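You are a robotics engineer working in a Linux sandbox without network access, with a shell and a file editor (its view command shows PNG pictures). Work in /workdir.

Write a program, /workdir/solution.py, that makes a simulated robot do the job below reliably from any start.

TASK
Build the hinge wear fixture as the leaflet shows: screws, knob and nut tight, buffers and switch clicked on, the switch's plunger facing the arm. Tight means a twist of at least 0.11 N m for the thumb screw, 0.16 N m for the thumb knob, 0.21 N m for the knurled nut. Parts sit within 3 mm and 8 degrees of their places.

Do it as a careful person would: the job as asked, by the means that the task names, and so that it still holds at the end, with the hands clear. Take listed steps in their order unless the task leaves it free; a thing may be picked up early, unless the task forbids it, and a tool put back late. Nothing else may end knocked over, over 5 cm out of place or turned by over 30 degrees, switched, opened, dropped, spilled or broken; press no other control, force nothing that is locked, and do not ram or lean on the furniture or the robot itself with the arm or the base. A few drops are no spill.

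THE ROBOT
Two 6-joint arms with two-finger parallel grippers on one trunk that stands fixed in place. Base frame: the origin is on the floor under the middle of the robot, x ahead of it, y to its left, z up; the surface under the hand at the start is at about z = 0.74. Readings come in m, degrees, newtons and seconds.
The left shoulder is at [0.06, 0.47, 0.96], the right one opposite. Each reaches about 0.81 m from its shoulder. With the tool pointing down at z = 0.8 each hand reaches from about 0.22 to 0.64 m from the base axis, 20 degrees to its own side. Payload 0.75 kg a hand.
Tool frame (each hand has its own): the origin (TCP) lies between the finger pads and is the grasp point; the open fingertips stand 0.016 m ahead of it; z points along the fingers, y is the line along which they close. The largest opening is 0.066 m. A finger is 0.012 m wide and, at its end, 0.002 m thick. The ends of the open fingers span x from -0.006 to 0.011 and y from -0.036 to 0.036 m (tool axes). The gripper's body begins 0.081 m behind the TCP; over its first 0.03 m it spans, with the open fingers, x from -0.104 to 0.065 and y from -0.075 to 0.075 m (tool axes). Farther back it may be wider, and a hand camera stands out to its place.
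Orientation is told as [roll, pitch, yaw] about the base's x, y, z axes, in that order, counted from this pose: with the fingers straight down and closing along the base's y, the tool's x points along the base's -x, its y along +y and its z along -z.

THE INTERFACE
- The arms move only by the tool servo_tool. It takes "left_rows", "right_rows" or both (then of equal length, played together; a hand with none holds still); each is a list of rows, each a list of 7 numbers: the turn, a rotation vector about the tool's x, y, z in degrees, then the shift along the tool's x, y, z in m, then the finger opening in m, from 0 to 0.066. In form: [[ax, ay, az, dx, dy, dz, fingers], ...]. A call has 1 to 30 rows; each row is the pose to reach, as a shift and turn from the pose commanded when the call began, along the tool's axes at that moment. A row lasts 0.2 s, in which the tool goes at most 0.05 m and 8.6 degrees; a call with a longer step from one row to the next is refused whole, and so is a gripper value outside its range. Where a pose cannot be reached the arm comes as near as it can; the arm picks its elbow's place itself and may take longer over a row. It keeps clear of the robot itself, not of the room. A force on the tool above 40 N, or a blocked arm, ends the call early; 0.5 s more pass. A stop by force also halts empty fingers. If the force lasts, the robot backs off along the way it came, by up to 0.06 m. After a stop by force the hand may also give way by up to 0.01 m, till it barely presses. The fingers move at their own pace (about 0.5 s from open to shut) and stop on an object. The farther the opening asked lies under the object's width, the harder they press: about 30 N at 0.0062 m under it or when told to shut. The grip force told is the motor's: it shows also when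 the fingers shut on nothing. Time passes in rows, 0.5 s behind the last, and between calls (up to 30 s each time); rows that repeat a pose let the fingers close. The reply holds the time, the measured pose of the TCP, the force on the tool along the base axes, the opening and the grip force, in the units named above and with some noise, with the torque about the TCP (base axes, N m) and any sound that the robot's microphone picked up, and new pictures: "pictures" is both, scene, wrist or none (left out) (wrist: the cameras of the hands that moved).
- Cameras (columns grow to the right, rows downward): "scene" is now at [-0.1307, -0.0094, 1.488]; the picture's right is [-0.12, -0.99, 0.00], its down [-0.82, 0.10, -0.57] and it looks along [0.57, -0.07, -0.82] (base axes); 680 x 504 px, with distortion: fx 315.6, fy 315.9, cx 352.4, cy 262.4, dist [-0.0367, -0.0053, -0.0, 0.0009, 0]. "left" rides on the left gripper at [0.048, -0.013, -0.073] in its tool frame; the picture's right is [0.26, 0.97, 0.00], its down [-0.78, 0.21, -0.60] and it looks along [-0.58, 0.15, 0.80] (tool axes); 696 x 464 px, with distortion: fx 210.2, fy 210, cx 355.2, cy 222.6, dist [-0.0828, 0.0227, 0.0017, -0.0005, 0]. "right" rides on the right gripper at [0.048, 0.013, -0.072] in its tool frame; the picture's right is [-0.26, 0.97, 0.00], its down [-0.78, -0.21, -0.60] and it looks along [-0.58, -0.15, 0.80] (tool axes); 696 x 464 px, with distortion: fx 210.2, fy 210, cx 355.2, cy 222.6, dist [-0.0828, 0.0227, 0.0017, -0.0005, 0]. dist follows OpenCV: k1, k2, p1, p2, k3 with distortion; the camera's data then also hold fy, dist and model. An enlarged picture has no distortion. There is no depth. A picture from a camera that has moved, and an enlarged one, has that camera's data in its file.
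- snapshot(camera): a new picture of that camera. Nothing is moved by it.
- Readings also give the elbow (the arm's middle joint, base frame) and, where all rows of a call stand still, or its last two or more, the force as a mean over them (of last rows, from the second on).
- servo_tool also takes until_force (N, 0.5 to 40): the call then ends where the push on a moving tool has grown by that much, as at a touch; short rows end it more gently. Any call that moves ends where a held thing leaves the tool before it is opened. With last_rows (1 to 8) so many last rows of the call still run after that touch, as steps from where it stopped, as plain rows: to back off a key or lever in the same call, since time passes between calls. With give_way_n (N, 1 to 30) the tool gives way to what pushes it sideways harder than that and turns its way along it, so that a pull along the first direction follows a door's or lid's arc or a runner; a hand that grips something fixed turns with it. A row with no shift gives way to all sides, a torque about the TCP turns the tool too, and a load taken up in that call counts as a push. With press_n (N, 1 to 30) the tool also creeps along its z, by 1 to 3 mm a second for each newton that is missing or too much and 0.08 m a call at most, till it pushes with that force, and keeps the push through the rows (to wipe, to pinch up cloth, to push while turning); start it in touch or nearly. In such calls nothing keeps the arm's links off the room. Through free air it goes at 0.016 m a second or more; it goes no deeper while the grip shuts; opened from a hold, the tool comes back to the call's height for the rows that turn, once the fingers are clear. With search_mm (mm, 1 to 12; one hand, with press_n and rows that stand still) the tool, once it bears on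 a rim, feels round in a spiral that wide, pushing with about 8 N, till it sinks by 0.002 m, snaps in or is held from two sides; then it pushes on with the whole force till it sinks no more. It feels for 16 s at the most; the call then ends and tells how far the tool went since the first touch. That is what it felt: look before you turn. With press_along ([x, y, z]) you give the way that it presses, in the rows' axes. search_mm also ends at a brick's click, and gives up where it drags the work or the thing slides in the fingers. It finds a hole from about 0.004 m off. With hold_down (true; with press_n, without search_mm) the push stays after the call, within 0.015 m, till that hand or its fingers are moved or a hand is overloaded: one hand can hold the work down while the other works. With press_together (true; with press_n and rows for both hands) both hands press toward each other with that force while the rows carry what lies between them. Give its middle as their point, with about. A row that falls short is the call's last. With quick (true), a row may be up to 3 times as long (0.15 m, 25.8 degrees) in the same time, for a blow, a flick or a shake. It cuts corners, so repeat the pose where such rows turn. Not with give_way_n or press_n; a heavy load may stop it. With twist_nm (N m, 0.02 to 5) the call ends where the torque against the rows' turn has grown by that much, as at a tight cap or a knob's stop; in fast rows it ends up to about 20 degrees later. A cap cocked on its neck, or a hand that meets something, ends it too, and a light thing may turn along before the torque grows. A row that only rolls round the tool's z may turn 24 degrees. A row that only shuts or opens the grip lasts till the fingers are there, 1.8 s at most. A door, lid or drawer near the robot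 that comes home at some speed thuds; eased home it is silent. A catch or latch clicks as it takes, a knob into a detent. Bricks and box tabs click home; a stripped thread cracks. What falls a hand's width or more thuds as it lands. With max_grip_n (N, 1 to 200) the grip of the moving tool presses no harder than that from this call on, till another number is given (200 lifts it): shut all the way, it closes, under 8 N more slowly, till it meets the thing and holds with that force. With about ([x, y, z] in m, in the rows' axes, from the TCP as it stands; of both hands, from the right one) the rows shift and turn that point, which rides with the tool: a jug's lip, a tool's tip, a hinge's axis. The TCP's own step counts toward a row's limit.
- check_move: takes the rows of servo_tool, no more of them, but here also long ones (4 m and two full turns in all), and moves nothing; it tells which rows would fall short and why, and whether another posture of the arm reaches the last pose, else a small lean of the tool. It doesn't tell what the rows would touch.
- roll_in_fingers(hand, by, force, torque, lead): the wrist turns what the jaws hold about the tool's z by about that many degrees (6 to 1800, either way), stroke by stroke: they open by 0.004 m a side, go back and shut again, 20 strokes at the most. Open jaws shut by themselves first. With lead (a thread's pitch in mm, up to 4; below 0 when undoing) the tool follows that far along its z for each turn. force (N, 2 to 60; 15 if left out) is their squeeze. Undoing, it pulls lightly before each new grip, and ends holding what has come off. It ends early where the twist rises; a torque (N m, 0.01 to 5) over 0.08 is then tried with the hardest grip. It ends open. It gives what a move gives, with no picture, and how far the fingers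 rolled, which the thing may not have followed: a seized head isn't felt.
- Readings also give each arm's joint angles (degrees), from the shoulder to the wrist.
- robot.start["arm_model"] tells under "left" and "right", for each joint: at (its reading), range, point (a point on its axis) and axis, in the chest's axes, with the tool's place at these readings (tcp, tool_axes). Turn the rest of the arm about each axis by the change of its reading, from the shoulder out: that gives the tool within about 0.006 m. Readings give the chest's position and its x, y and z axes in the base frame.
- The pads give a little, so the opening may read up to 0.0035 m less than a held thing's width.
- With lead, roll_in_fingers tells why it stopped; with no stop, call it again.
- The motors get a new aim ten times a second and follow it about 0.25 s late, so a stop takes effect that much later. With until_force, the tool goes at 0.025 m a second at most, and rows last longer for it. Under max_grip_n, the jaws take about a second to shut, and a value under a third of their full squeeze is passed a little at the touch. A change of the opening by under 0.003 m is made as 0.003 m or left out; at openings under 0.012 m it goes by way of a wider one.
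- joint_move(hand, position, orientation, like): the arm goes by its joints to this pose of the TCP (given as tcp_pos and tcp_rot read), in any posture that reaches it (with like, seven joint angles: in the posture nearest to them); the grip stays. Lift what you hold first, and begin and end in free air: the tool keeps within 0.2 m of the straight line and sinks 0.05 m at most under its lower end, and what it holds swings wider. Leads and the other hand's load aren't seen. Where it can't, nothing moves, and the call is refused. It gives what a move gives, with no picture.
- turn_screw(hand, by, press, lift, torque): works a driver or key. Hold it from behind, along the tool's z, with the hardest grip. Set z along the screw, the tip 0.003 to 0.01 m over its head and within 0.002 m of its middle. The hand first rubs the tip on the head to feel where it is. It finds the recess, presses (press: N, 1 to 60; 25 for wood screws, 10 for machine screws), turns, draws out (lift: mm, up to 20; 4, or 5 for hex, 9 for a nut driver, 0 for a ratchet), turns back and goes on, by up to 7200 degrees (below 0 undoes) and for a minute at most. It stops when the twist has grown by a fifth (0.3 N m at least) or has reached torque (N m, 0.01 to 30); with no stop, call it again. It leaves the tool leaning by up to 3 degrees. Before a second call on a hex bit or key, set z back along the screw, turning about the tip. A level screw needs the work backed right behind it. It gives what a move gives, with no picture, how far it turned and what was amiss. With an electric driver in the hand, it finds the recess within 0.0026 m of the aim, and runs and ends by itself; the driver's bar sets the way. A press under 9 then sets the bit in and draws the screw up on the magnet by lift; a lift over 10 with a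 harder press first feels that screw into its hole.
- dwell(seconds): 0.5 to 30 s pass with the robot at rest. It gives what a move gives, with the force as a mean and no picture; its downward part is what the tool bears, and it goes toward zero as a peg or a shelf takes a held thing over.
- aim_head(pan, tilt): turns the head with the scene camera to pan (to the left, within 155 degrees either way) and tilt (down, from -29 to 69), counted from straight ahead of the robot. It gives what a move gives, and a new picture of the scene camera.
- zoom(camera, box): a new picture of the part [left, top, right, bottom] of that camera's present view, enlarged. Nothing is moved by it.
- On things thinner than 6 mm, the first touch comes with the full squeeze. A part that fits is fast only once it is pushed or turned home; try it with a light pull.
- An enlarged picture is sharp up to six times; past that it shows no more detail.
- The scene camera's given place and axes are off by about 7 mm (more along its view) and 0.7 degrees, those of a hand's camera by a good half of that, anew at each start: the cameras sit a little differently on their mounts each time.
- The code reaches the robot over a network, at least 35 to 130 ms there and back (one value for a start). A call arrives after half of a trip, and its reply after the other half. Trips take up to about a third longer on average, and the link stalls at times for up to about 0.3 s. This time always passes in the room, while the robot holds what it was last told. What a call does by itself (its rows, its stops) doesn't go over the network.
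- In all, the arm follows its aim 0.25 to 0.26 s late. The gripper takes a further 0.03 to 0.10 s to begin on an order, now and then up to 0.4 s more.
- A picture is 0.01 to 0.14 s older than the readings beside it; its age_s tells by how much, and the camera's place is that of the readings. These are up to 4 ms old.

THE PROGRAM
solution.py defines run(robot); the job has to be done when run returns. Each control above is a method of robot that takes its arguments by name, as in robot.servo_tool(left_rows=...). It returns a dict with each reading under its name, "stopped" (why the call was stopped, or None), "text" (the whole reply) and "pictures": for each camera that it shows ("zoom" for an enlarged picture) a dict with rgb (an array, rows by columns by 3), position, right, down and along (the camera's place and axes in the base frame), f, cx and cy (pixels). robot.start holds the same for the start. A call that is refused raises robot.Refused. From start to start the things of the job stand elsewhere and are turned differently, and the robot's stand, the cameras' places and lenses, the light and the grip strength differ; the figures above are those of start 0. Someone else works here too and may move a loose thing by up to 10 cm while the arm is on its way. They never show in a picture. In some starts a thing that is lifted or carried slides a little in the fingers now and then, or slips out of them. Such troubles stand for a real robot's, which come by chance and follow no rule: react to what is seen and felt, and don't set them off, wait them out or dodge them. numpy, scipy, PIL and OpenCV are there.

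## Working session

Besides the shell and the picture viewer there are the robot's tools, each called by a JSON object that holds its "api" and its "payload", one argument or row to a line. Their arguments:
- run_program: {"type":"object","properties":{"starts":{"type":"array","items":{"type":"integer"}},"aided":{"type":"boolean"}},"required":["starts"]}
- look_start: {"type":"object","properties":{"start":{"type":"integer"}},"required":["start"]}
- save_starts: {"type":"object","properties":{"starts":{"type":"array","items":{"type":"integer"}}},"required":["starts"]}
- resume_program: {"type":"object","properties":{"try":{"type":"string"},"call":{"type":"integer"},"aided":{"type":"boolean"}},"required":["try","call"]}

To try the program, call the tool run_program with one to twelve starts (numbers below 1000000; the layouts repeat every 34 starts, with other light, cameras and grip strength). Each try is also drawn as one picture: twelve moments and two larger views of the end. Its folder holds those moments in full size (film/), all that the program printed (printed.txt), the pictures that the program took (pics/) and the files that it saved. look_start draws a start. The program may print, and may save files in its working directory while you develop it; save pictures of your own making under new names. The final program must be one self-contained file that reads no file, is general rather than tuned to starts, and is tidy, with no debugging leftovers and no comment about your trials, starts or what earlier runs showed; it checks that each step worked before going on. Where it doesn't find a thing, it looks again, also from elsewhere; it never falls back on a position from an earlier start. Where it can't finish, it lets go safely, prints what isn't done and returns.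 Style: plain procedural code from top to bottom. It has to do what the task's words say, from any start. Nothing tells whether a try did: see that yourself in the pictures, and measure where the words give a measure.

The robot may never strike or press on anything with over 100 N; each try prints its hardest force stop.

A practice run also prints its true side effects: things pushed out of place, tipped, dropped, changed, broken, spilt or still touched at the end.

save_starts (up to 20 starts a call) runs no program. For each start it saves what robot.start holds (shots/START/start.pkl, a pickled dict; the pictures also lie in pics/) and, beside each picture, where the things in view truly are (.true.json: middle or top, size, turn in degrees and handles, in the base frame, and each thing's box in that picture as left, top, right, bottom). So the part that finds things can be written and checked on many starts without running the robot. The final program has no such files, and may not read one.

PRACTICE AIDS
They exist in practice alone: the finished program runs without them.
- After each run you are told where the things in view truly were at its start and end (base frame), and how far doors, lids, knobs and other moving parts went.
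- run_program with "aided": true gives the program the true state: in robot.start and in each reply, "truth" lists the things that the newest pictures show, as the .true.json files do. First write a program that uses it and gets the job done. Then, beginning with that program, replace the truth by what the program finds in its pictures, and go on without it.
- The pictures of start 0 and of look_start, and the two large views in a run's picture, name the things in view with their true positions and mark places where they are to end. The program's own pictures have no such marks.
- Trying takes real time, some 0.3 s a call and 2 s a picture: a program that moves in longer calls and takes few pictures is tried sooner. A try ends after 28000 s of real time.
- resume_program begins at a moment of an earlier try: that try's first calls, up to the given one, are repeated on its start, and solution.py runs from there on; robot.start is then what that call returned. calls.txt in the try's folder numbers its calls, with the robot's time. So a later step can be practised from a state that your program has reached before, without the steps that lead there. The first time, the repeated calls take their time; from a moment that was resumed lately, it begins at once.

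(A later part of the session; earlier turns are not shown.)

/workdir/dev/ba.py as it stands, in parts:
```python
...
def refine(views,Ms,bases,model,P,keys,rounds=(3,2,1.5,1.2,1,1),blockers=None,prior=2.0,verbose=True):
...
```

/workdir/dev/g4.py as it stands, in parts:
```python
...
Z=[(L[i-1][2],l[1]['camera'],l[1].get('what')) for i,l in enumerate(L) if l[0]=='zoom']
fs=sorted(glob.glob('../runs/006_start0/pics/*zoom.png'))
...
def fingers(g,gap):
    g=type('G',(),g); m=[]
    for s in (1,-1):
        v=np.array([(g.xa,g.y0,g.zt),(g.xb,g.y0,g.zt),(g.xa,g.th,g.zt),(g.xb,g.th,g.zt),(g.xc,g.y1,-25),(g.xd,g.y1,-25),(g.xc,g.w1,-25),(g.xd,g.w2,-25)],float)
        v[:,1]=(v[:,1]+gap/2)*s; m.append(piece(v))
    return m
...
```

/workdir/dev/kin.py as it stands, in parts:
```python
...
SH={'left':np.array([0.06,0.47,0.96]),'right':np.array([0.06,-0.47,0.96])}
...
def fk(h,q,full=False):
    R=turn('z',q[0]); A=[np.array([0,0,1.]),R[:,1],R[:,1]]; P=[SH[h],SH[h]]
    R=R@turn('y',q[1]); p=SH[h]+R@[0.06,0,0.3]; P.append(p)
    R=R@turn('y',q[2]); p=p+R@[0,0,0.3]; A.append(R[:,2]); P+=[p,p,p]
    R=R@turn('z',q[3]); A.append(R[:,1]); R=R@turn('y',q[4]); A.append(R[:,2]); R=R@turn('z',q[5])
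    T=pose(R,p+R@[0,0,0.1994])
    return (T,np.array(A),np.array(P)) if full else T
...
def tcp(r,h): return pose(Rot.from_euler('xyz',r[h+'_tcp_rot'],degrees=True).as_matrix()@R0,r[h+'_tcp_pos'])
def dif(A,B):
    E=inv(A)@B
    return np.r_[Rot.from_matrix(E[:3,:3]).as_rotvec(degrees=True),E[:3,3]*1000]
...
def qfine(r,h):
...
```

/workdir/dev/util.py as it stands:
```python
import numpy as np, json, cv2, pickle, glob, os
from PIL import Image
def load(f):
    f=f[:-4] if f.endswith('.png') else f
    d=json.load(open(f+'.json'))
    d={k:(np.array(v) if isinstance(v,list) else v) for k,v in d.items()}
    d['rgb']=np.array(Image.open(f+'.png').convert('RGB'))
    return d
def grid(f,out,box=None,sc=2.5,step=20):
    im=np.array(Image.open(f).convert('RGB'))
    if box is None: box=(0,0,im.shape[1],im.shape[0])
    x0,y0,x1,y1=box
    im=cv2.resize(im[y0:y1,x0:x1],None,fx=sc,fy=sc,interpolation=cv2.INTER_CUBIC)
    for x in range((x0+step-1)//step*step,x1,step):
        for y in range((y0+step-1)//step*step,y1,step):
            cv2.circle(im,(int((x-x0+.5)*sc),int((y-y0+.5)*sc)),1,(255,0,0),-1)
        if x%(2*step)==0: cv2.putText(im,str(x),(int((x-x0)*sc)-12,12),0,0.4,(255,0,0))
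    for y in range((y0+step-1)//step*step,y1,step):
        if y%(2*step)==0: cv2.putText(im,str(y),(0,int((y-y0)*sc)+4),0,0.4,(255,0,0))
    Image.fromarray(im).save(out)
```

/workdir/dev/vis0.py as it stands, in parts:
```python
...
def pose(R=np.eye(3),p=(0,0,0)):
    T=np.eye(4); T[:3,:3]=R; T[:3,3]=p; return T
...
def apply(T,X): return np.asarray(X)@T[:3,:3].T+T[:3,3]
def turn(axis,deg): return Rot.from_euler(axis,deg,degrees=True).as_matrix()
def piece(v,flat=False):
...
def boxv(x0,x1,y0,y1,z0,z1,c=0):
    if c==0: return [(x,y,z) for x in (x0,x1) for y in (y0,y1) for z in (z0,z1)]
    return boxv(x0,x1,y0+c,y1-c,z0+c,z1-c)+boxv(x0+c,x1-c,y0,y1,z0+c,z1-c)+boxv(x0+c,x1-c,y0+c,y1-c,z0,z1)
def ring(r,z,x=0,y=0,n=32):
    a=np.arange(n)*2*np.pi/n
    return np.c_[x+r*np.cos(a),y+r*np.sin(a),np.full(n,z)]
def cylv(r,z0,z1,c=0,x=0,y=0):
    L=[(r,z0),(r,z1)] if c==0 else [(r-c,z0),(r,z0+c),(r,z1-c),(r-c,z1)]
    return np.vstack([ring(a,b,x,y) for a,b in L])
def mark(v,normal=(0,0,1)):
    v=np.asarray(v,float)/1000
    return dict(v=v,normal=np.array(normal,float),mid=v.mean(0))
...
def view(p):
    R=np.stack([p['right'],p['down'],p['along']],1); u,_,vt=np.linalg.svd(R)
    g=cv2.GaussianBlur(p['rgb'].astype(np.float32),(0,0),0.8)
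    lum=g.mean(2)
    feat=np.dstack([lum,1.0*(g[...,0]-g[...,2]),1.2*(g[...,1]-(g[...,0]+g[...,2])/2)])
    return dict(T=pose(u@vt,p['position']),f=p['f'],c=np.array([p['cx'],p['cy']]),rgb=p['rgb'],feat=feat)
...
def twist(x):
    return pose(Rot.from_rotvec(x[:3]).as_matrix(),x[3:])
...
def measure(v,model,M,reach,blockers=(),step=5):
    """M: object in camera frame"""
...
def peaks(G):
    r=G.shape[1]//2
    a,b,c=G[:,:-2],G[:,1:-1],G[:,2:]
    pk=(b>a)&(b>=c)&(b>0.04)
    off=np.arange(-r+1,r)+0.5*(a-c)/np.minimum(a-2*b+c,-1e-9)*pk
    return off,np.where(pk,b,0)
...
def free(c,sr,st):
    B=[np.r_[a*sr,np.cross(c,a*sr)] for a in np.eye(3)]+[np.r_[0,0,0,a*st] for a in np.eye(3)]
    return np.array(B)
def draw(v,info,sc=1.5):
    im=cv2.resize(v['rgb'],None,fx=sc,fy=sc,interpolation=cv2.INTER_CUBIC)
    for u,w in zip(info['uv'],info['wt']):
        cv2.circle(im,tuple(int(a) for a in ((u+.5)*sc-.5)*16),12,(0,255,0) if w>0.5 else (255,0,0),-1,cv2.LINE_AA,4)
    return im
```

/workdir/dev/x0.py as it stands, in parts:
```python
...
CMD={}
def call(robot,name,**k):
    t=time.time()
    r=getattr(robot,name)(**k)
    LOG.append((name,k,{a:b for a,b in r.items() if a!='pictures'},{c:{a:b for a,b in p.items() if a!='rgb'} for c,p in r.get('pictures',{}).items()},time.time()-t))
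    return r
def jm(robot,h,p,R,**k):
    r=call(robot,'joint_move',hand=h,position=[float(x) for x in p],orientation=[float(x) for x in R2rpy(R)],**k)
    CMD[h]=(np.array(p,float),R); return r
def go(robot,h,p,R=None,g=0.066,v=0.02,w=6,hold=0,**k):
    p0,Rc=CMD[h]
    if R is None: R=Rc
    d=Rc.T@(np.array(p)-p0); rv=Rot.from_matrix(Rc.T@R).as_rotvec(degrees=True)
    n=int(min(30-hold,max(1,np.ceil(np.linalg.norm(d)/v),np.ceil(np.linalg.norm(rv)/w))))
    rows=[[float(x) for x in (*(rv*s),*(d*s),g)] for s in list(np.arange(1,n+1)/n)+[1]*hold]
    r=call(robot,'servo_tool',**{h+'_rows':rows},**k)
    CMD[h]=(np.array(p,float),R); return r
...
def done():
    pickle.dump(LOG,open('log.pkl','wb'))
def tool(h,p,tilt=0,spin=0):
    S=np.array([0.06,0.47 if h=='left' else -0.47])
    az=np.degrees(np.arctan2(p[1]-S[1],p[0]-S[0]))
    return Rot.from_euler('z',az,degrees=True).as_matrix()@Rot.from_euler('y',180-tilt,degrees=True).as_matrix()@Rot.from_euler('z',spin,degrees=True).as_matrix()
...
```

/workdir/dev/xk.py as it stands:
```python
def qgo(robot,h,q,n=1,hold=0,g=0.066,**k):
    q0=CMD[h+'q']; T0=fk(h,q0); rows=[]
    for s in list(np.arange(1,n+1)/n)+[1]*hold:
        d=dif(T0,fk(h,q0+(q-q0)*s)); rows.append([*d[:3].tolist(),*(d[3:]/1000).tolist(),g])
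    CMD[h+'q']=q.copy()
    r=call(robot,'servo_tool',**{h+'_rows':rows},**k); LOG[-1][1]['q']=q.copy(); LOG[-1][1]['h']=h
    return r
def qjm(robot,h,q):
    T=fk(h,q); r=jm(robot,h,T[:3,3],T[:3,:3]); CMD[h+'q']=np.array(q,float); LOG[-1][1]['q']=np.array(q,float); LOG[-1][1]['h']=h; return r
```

```bash
cd /workdir/dev; cat > g5.py <<'E'
from g4 import *
PF=dict(xa=-5.3,xb=5.3,y0=0,th=1.5,xc=-13,xd=15,w1=14,w2=14,y1=0,zt=16)
V=[view(load(f)) for f in fs[:10]]
gaps=[Z[i][0][Z[i][1]+'_finger_gap']*1000 for i in range(10)]
X={h:inv(tcp(Z[i][0],h))@V[i]['T'] for h,i in (('left',0),('right',5))}
M={'left':inv(X['left'])@pose(p=(0.0022,-0.0028,-0.002)),'right':inv(X['right'])@pose(p=(-0.0017,0.0008,-0.004))}
keys=['xa','xb','th','xc','xd','w2','y1','y0']
for s in (12,8,8,6,4,4,3,2,2,1.5,1,1):
    rows=[];ims=[]
    for i,v in enumerate(V):
        h=Z[i][1]; m=fingers(PF,gaps[i])
        B=free(np.zeros(3),0.007,0.003)
        S,uv,n,G=measure(v,m,M[h],int(3*s+2)); ok=(S[:,2]>-0.012)
        S,uv,n,G=S[ok],uv[ok],n[ok],G[ok]
        off,st=peaks(G); w=st*np.exp(-0.5*(off/s)**2)*(st>0.5*st.max(1)[:,None]); tot=w.sum(1); r=(w*off).sum(1)/(tot+1e-9); wt=tot/(tot+0.05)
        Xc=apply(M[h],S[:,:3]); g=np.c_[n,-(n*Xc[:,:2]).sum(1)/Xc[:,2]]*(v['f']/Xc[:,2:])
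        J=np.zeros((len(S),12+len(keys))); o=0 if h=='left' else 6
        J[:,o:o+6]=np.einsum('nk,njk->nj',g,np.cross(B[None,:,:3],Xc[:,None])+B[None,:,3:])
        k,ia,ib=S[:,6:9].astype(int).T; fr=S[:,9:10]
        for j,kk in enumerate(keys):
            m2=fingers(dict(PF,**{kk:PF[kk]+0.01}),gaps[i]); D=np.array([(b['v']-a['v'])/0.01 for a,b in zip(m,m2)])
            J[:,12+j]=((D[k,ia]*(1-fr)+D[k,ib]*fr)*(g@M[h][:3,:3])).sum(1)
        rows.append((J*np.sqrt(wt)[:,None]/s,r*np.sqrt(wt)/s)); ims.append(draw(v,dict(uv=uv,wt=wt),1))
    x0=np.zeros(12+len(keys))
    for o,h in ((0,'left'),(6,'right')):
        E=M[h]@X[h]; x0[o:o+6]=np.r_[Rot.from_matrix(E[:3,:3]).as_rotvec()/0.007,E[:3,3]/0.003]
    A=np.vstack([a for a,b in rows]+[np.eye(len(x0))*np.r_[np.ones(12)*2,np.ones(len(keys))*0.3]]); b=np.concatenate([b for a,b in rows]+[-x0*2])
    d=np.linalg.lstsq(A,b,rcond=None)[0]
    for o,h in ((0,'left'),(6,'right')): M[h]=twist(d[o:o+6]@B)@M[h]
    for j,kk in enumerate(keys): PF[kk]=round(PF[kk]+float(d[12+j]),2)
print(PF,(np.concatenate([b for a,b in rows])).std())
for h in M: print(h,dif(np.eye(4),X[h]@M[h]), inv(M[h])[:3,3]*1000,X[h].round(4))
Image.fromarray(np.vstack([np.hstack([ims[i][60:400,150:560] for i in r]) for r in ((0,2,3,4),(5,7,8,9))])).save('/tmp/m.png')
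E
python3 g5.py
```

```text
{'xa': -3.05, 'xb': 6.96, 'y0': -0.04, 'th': 1.65, 'xc': -17.08, 'xd': 15.37, 'w1': 14, 'w2': 19.95, 'y1': 3.91, 'zt': 16} 0.13686796109016663
left [ 0.17 -0.07  0.13  1.13 -3.12 -1.86] [ 46.36 -10.86 -70.11] [[ 0.26 -0.78 -0.58  0.05]
 [ 0.97  0.21  0.15 -0.01]
 [ 0.   -0.6   0.8  -0.07]
 [ 0.    0.    0.    1.  ]]
right [ 0.1  -0.03 -0.1  -1.3   1.17 -3.96] [ 49.17  11.73 -68.76] [[-0.26 -0.77 -0.58  0.05]
 [ 0.97 -0.2  -0.15  0.01]
 [-0.   -0.6   0.8  -0.07]
 [ 0.    0.    0.    1.  ]]
```

View /tmp/m.png

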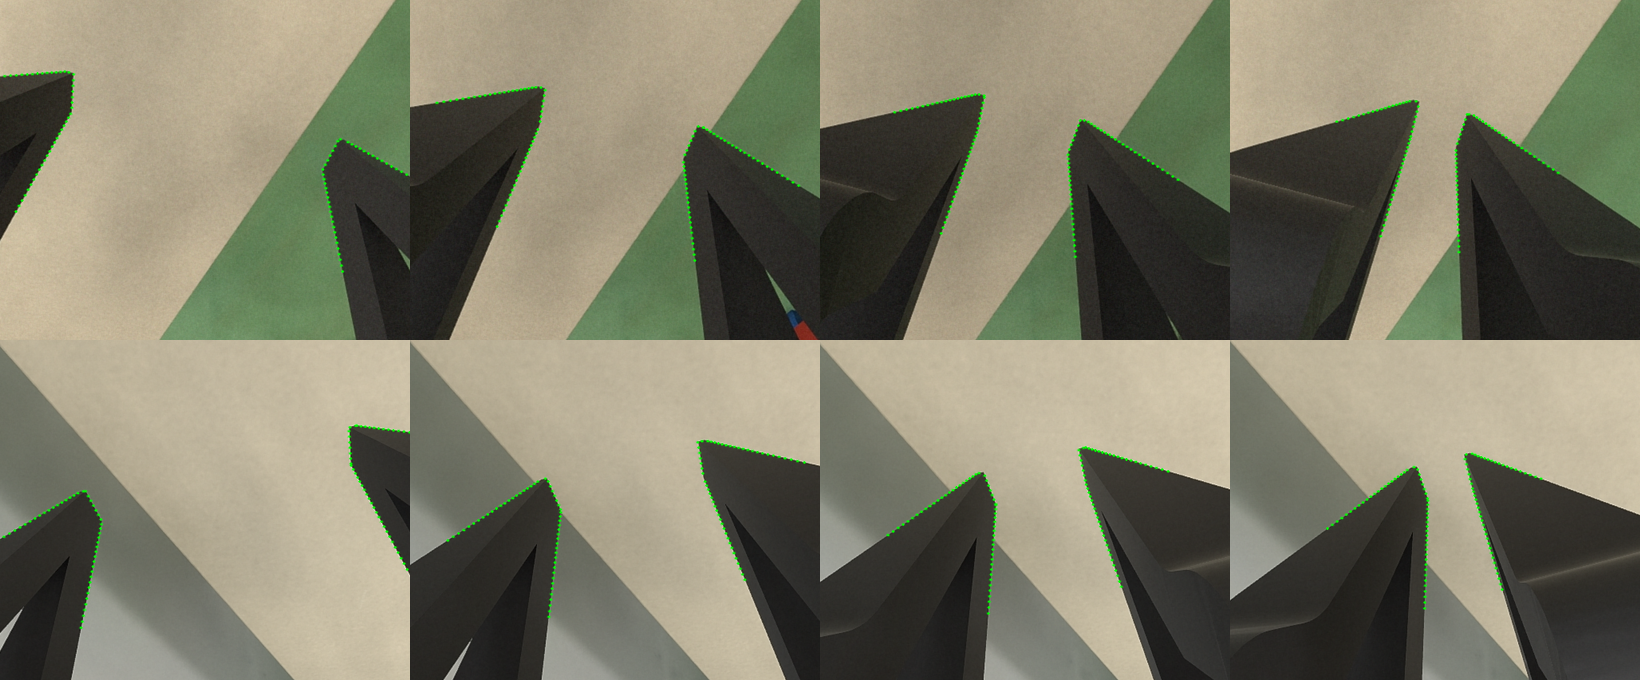

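```bash
cd /workdir/dev; cat > g6.py <<'E'
from g4 import *
PF={'xa': -3.05, 'xb': 6.96, 'y0': 0, 'th': 1.65, 'xc': -17.08, 'xd': 15.37, 'w1': 14, 'w2': 19.95, 'y1': 3.91, 'zt': 16}
def undist(p):
    K=np.array([[p['f'],0,p['cx']],[0,p['fy'],p['cy']],[0,0,1]]); K2=np.array([[2*p['f'],0,348],[0,2*p['f'],232],[0,0,1]])
    m=cv2.initUndistortRectifyMap(K,np.array(p['dist'],float),None,K2,(696,464),cv2.CV_32FC1)
    return dict(p,rgb=cv2.remap(p['rgb'],*m,cv2.INTER_CUBIC),f=2*p['f'],cx=348,cy=232)
m=fingers(PF,66); cut=[piece(boxv(-100,100,-100,100,-60,-12))]
for h in ('left','right'):
    o=[];Xs=[]
    for i in range(20):
        s=pickle.load(open(f'../shots/{i}/start.pkl','rb')); v=view(undist(s['pictures'][h])); X=inv(tcp(s,h))@v['T']
        M,I=fit(v,m,inv(X),free(np.zeros(3),0.007,0.003),reach=30)
        if I['good']>0.6: o.append(dif(np.eye(4),X@M)); Xs.append(dif(np.eye(4),X))
    o=np.array(o); print(h,len(o),np.median(o,0),o.std(0),np.mean(Xs,0),np.std(Xs,0))
print([ (round(pickle.load(open(f'../shots/{i}/start.pkl','rb'))['pictures']['left']['f']),pickle.load(open(f'../shots/{i}/start.pkl','rb'))['pictures']['left']['rgb'].shape[:2],round(pickle.load(open(f'../shots/{i}/start.pkl','rb'))['pictures']['scene']['f'])) for i in range(8)])
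E
python3 g6.py
cat > g7.py <<'E'
from g4 import *
def lathe(g):
    return [piece(cylv(g['r'],0,g['h'],g['c'])),mark(ring(g['hr'],g['h']))]
def bush(g):
    return [piece(cylv(g['r'],g['z'],g['h'],g['c'])),piece(cylv(g['r2'],0,g['z']+1,g['c'])),mark(ring(g['hr'],g['h']))]
def buffer(g):
    return [piece(np.vstack([ring(g['r'],0),ring(g['r'],g['z']),ring(g['r2'],g['h'])])),mark(ring(g['r2']-0.3,g['h']))]
def screw(g):
    return [piece(cylv(g['r'],g['z'],g['h'],g['c'])),piece(cylv(g['r2'],0,g['z']+1,0.8))]
def switch(g):
    p=cylv(g['pr'],0,g['pl']+1,0.8); p=np.c_[p[:,0],-g['w']+1-p[:,2],p[:,1]+g['pz']]
    return [piece(boxv(-g['l'],g['l'],-g['w'],g['w'],0,g['h'],g['c'])),piece(p)]
def arm(g):
    return [piece(boxv(-105,105,-g['w'],g['w'],0,g['t'],g['c'])),piece(cylv(g['pr'],g['t']-1,g['h'],1,g['px'])),mark(ring(g['hr'],g['t'],g['hx']))]
S={'thrust washer':(lathe,dict(r=13,h=4,c=.4,hr=4.5),'r'),'thrust bearing':(lathe,dict(r=14,h=14,c=.6,hr=4.5),'r'),'spacer sleeve':(lathe,dict(r=9,h=20,c=.6,hr=4.5),'r'),'top washer':(lathe,dict(r=11,h=4,c=.4,hr=4.5),'r'),
'black load disc':(lathe,dict(r=28,h=12,c=.6,hr=4.5),'r'),'silver load disc':(lathe,dict(r=23,h=12,c=.6,hr=4.5),'r'),'gold load disc':(lathe,dict(r=18,h=12,c=.6,hr=4.5),'r'),
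'thumb knob':(lathe,dict(r=16,h=16,c=.6,hr=4.5),''),'knurled nut':(lathe,dict(r=14,h=16,c=.6,hr=4.5),''),'flanged bush':(bush,dict(r=12,h=19,c=.6,hr=4.5,z=11,r2=7),'r'),
'buffer':(buffer,dict(r=11,h=22,z=19,r2=8),''),'thumb screw':(screw,dict(r=9.5,z=13,h=28,c=.6,r2=3),''),'count switch':(switch,dict(l=20,w=11,h=27,c=1,pr=4.5,pl=10,pz=19),'l'),'door arm':(arm,dict(w=17,t=10,c=.6,pr=4,h=65,px=85,hr=8,hx=-85),'')}
CAL={'left':([-0.16,0.17,-0.11,1.12,-1.79,-7.14],[-0.14,0.46,8.78,-0.83,2.21,2.82],[0.29,0,-0.17,-7.19,-0.21,2.59]),'right':([-0.09,-0.55,0.05,0.78,-1.06,8.02],[-0.07,0.31,-3.32,2.03,-1.16,4.12],[-0.13,0.7,-0.11,-3.38,-1.05,1.73])}
tw=lambda y:twist(np.r_[np.radians(y[:3]),np.array(y[3:])/1000])
def truecam(r,h,v):
    q=qfine(r,h); dq,xe,b=CAL[h]; X=inv(fk(h,q))@v['T']
    return pose(p=SH[h])@tw(b)@pose(p=-SH[h])@fk(h,q+dq)@tw(xe)@X
truth=[l[2]['truth'] for l in L if l[0]=='aim_head'][0]
ims=[]
for n,(fn,P,fix) in S.items():
    idx=[i for i,z in enumerate(Z) if z[2][0]==n]; V=[];Ms=[];Bs=[]
    for i in idx:
        v=view(load(fs[i])); C=truecam(Z[i][0],Z[i][1],v); c=Z[i][2][1]
        t=[t for t in truth if t['centre']==c]
        t=t[0] if t else dict(yaw=0,foot_top_z=[.74])
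        T=pose(turn('z',t['yaw']),(c[0],c[1],t['foot_top_z'][0]))
        if n=='thumb screw': T=pose(turn('z',t['yaw']),(c[0],c[1],0.7495))@pose(turn('y',90))@pose(p=(0,0,-0.014))
        if n=='count switch': T=T@pose(p=(0,0.005,0))
        M=inv(C)@T
        if n=='thumb screw':
            cands=[fit(v,fn(P),M@pose(p=(0,0,.014))@pose(turn('x',a))@pose(p=(0,0,-.014)),free(M[:3,3],0.02,0.002),reach=40) for a in range(0,360,15)]
            M,I=max(cands,key=lambda x:x[1]['good'])
        else: M,I=fit(v,fn(P),M,free(M[:3,3],0.003,0.001),reach=40)
        if n=='thumb screw': print(t['yaw'],(C@M)[:3,2])
        V.append(v);Ms.append(M); Bs.append(lambda M:free(M[:3,3],0.0005,0.0002))
    print(n,end=': ')
    P,Ms=refine(V,Ms,Bs,fn,P,[k for k in P if k!=fix],rounds=(6,6,4,3,2,1.5,1.5),prior=1)
    v=V[2]; I=fit(v,fn(P),Ms[2],Bs[0](Ms[2]),reach=0,sched=(2,))[1]; ims.append(draw(v,I,1)[:456,120:560])
ims+=[ims[0]*0]
Image.fromarray(cv2.resize(np.vstack([np.hstack(ims[i:i+5]) for i in (0,5,10)]),None,fx=.75,fy=.75,interpolation=cv2.INTER_AREA)).save('/tmp/m.png')
E
python3 g7.py
```

```text
left 20 [ 0.11  0.33  0.08  2.04  0.26 -0.41] [0.2  0.17 0.21 3.19 2.13 2.74] [-31.16 -24.    72.4   48.33 -12.93 -71.71] [0.05 0.05 0.06 0.68 0.73 0.22]
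right 15 [ 0.03  0.42 -0.13  2.77  0.46 -0.56] [0.21 0.21 0.26 3.23 2.11 3.35] [-25.68 -33.38 100.77  48.23  12.73 -72.57] [0.04 0.07 0.08 0.46 0.47 0.18]
[(210, (464, 696), 316), (210, (464, 696), 355), (210, (464, 696), 390), (210, (464, 696), 344), (210, (464, 696), 313), (210, (464, 696), 328), (210, (464, 696), 369), (210, (464, 696), 338)]
thrust washer: rms 0.895 h=3.21(0.14) c=0.0(0.04) hr=4.86(0.03)
thrust bearing: rms 0.306 h=13.21(0.16) c=0.06(0.11) hr=4.53(0.03)
spacer sleeve: Traceback (most recent call last):
  File "/workdir/dev/g7.py", line 43, in <module>
    P,Ms=refine(V,Ms,Bs,fn,P,[k for k in P if k!=fix],rounds=(6,6,4,3,2,1.5,1.5),prior=1)
         ~~~~~~^^^^^^^^^^^^^^^^^^^^^^^^^^^^^^^^^^^^^^^^^^^^^^^^^^^^^^^^^^^^^^^^^^^^^^^^^^
  File "/workdir/dev/ba.py", line 7, in refine
    m2=model(dict(P,**{k:P[k]+0.01})); D.append([(b['v']-a['v'])/0.01 for a,b in zip(m,m2)])
                                                  ~~~~~~^~~~~~~
ValueError: operands could not be broadcast together with shapes (128,3) (64,3) 
```

View /tmp/m.png

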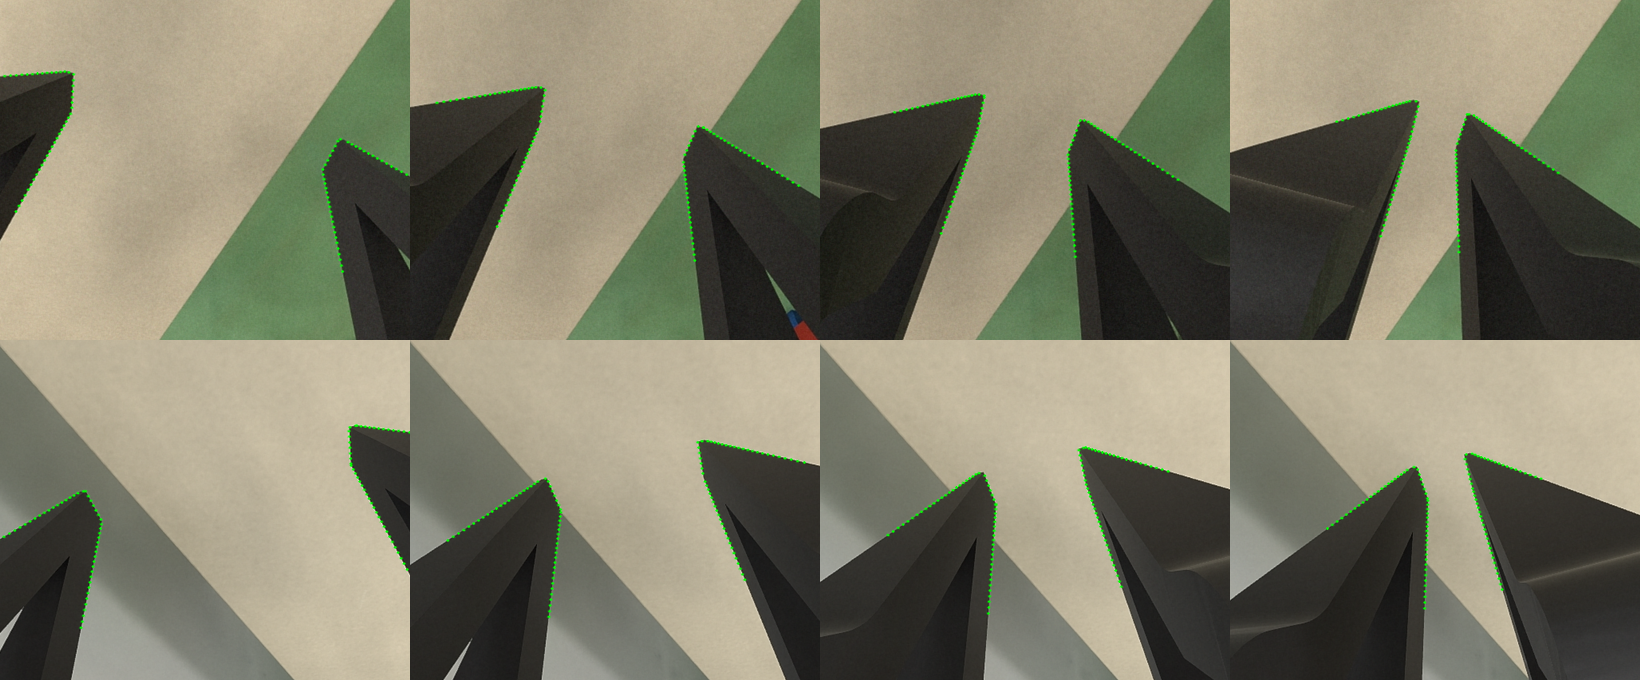

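```bash
cd /workdir/dev; sed -i "s/\[k for k in P if k!=fix\]/[k for k in P if k not in (fix,'c')]/; s/c=\.6/c=.4/g" g7.py; python3 g7.py
```

```text
thrust washer: rms 0.72 h=3.85(0.09) hr=5.04(0.03)
thrust bearing: rms 0.496 h=13.76(0.09) hr=4.53(0.03)
spacer sleeve: rms 0.516 h=19.81(0.11) hr=4.54(0.03)
top washer: rms 0.899 h=3.8(0.10) hr=5.02(0.03)
black load disc: rms 0.633 h=11.9(0.12) hr=4.9(0.07)
silver load disc: rms 0.607 h=11.88(0.14) hr=4.96(0.07)
gold load disc: rms 0.494 h=11.95(0.16) hr=4.91(0.07)
thumb knob: rms 1.074 r=16.24(0.04) h=14.55(0.17) hr=4.39(0.03)
knurled nut: rms 0.889 r=14.07(0.04) h=15.0(0.23) hr=4.7(0.03)
flanged bush: rms 0.637 h=18.8(0.17) hr=4.54(0.03) z=11.13(0.25) r2=6.61(0.15)
buffer: rms 0.328 r=11.03(0.03) h=21.68(0.12) z=18.69(0.19) r2=8.32(0.03)
20.0 [-0.93 -0.36  0.  ]
20.0 [-0.94 -0.34  0.01]
20.0 [-0.94 -0.34 -0.01]
20.0 [-0.94 -0.35  0.01]
-125.0 [ 0.58  0.82 -0.01]
-125.0 [0.57 0.82 0.02]
-125.0 [-0.57 -0.82  0.01]
-125.0 [0.57 0.82 0.01]
thumb screw: rms 0.916 r=9.95(0.02) z=13.08(0.06) h=27.77(0.06) r2=2.69(0.03)
count switch: rms 0.619 w=10.97(0.03) h=27.0(0.17) pr=5.04(0.04) pl=10.07(0.06) pz=18.02(0.12)
door arm: rms 0.505 w=16.89(0.11) t=10.42(0.49) pr=3.57(0.27) h=64.86(0.98) px=81.8(0.79) hr=7.3(0.39) hx=-85.12(0.54)
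```

View /tmp/m.png

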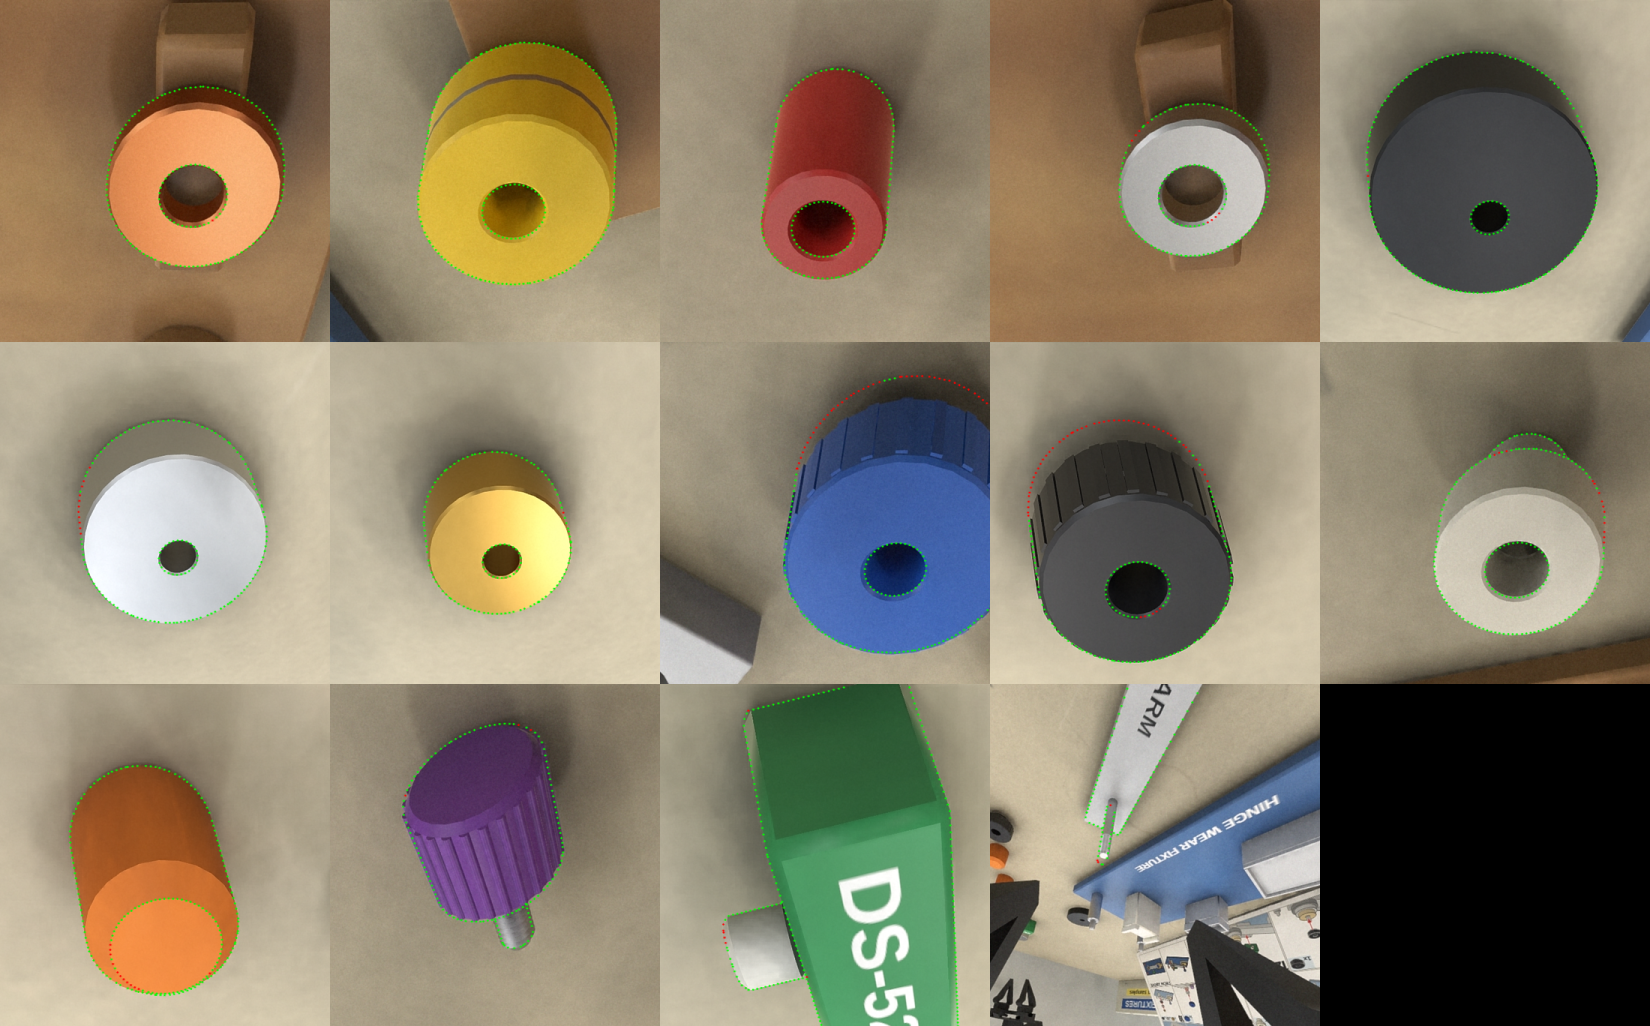

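```bash
cd /workdir
cd dev; cat >> kin.py <<'E'
def ik(h,T):
    W=T[:3,3]-0.1994*T[:3,2]-SH[h]
    q1=np.degrees(np.arctan2(W[1],W[0])); r=np.hypot(W[0],W[1]); d=np.hypot(r,W[2]); L1=np.hypot(.3,.06)
    c=(d*d-L1*L1-.09)/(.6*L1)
    if c>0.995: return None
    e=np.arccos(c); a=np.arctan2(r,W[2])-np.arctan2(.3*np.sin(e),L1+.3*np.cos(e))
    q2=np.degrees(a)-11.31; q3=np.degrees(e)+11.31
    w=Rot.from_matrix((turn('z',q1)@turn('y',q2+q3)).T@T[:3,:3]).as_euler('ZYZ',degrees=True)
    return np.r_[q1,q2,q3,w]
E
(cat x0.py vis0.py; grep -v "^from vis0" kin.py; cat xk.py) > ../solution.py; cat >> ../solution.py <<'E'
def both(robot,P,g,n,**k):
    rows={}
    for h in P:
        p0,Rc=CMD[h]; d=Rc.T@P[h]
        rows[h+'_rows']=[[0,0,0,*(d*s).tolist(),g[h]] for s in np.arange(1,n+1)/n]; CMD[h]=(p0+P[h],Rc)
    r=call(robot,'servo_tool',**rows,**k)
    print([(r[h+'_tcp_pos'],r[h+'_force'],r[h+'_finger_gap'],r[h+'_finger_force']) for h in P],r['stopped']); return r
def run(robot):
    t=[t for t in robot.start['truth'] if t['name']=='hinge fixture'][0]
    F=pose(turn('z',t['yaw']),(*t['centre'][:2],0.74))
    a=apply(F,[-0.125,0.050,0.045]); b=apply(F,[0.128,-0.05,0.052])
    jm(robot,'left',a+[-0.03,0.02,0.1],tool('left',a,38)); jm(robot,'right',b+[-0.03,-0.02,0.1],tool('right',b,25))
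    go(robot,'left',a+[0,0,0.03],g=0); go(robot,'left',a,g=0,v=0.005,pictures='wrist')
    go(robot,'right',b+[0,0,0.04],g=0.05); go(robot,'right',b,g=0.05,v=0.005); go(robot,'right',b,g=0,hold=4,pictures='wrist')
    g={'left':0,'right':0}
    both(robot,{'left':np.array([-0.012,0,0])},g,3)
    for i in range(9):
        r=both(robot,{h:np.array([-0.011,0,0]) for h in g},g,4)
        if r['stopped']: break
    call(robot,'zoom',camera='scene',box=[240,120,460,285])
    both(robot,{h:np.array([0.02,0,0]) for h in g},{'left':0,'right':0.05},4)
    both(robot,{h:np.array([0,0,0.1]) for h in g},{'left':0,'right':0.05},6)
    done()
E
```

```text
(no output)
```

{"api": "run_program", "payload": {
  "starts": [13],
  "aided": true
}}

```text
start 13: the program ran to its end; ended at 30 s after 20 calls; force stops 0; side effects: none; picture: runs/007_start13/film.png
truly, at the start (base frame, m): hinge fixture middle [0.605, -0.05, 0.775], turned -90.0 degrees; pin bracket middle [0.706, 0.181, 0.782], turned -4.0 degrees; thrust washer middle [0.444, 0.352, 0.758], turned -84.0 degrees; thrust bearing middle [0.507, 0.266, 0.755], turned 63.0 degrees; door arm middle [0.436, -0.051, 0.772], turned 101.0 degrees; flanged bush middle [0.476, 0.089, 0.749], turned 69.0 degrees; spacer sleeve middle [0.579, 0.166, 0.75], turned -141.0 degrees; top washer middle [0.45, 0.293, 0.758], turned -84.0 degrees; black load disc middle [0.528, -0.276, 0.746], turned -37.0 degrees; silver load disc middle [0.612, -0.386, 0.746], turned -120.0 degrees; gold load disc middle [0.692, -0.323, 0.746], turned 77.0 degrees; thumb screw middle [0.655, 0.292, 0.749], turned -113.0 degrees; thumb screw middle [0.386, 0.187, 0.749], turned -107.0 degrees; thumb knob middle [0.528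, 0.368, 0.751], turned -18.0 degrees; knurled nut middle [0.571, -0.457, 0.748], turned 46.0 degrees; count switch middle [0.408, -0.203, 0.753], turned 55.0 degrees
truly, at the end (base frame, m): hinge fixture middle [0.543, -0.059, 0.775], turned -99.0 degrees; pin bracket middle [0.706, 0.181, 0.782], turned -4.0 degrees; thrust washer middle [0.444, 0.352, 0.758], turned -84.0 degrees; thrust bearing middle [0.507, 0.266, 0.755], turned 63.0 degrees; door arm middle [0.426, -0.05, 0.772], turned 95.0 degrees; flanged bush middle [0.476, 0.089, 0.749], turned 69.0 degrees; spacer sleeve middle [0.579, 0.166, 0.75], turned -141.0 degrees; top washer middle [0.45, 0.293, 0.758], turned -84.0 degrees; black load disc middle [0.528, -0.276, 0.746], turned -37.0 degrees; silver load disc middle [0.612, -0.386, 0.746], turned -120.0 degrees; gold load disc middle [0.692, -0.323, 0.746], turned 77.0 degrees; thumb screw middle [0.655, 0.292, 0.749], turned -113.0 degrees; thumb screw middle [0.386, 0.187, 0.749], turned -107.0 degrees; thumb knob middle [0.528, 0.368, 0.751], turned -18.0 degrees; knurled nut middle [0.571, -0.457, 0.748], turned 46.0 degrees; count switch middle [0.408, -0.203, 0.753], turned 55.0 degrees
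[([0.6513, 0.0811, 0.7841], [26.8, -16.1, 1.2], 0.0, 25.6)] None
[([0.645, 0.0858, 0.7863], [25.1, -13.0, 2.3], 0.0, 25.8), ([0.5495, -0.1788, 0.7873], [21.1, 10.3, 0.1], 0.0155, 33.4)] None
[([0.6366, 0.0873, 0.7875], [24.1, -12.9, 2.8], 0.0, 25.7), ([0.5393, -0.1792, 0.7871], [19.2, 9.6, -1.0], 0.0155, 33.2)] None
[([0.627, 0.0886, 0.7886], [23.3, -12.7, 3.5], 0.0, 26.1), ([0.5291, -0.1796, 0.7868], [18.2, 11.0, -0.5], 0.0155, 33.1)] None
[([0.6177, 0.0896, 0.7898], [22.8, -12.0, 4.0], 0.0, 26.1), ([0.5182, -0.1798, 0.7867], [18.9, 10.8, 0.2], 0.0155, 33.3)] None
[([0.6082, 0.0922, 0.7917], [20.8, -11.1, 3.9], 0.0, 25.1), ([0.5072, -0.1803, 0.7866], [17.6, 10.5, -0.1], 0.0155, 33.1)] None
[([0.5973, 0.0928, 0.7904], [9.9, -2.1, 8.1], 0.0, 25.5), ([0.4969, -0.1806, 0.7866], [18.3, 10.1, 0.0], 0.0155, 32.5)] None
[([0.5843, 0.0894, 0.7906], [12.6, -5.1, 7.8], 0.0, 25.9), ([0.4854, -0.1804, 0.7862], [19.7, 12.0, 0.0], 0.0155, 32.7)] None
[([0.5728, 0.0884, 0.7905], [11.4, -5.0, 7.8], 0.0, 25.2), ([0.4756, -0.1805, 0.7863], [19.6, 12.6, -0.4], 0.0155, 32.6)] None
[([0.5613, 0.087, 0.7907], [12.2, -4.8, 8.8], 0.0, 26.0), ([0.464, -0.1801, 0.7861], [18.9, 11.4, -0.6], 0.0155, 32.9)] None
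[([0.5671, 0.0765, 0.7903], [-11.1, 9.0, 12.8], 0.0, 25.8), ([0.4699, -0.1805, 0.7855], [-7.8, -5.2, 2.8], 0.0496, 0.0)] None
[([0.5607, 0.0797, 0.8545], [-0.3, 0.2, -6.0], 0.0, 25.7), ([0.47, -0.1816, 0.8716], [0.4, 0.0, -6.7], 0.0496, 0.0)] None
```

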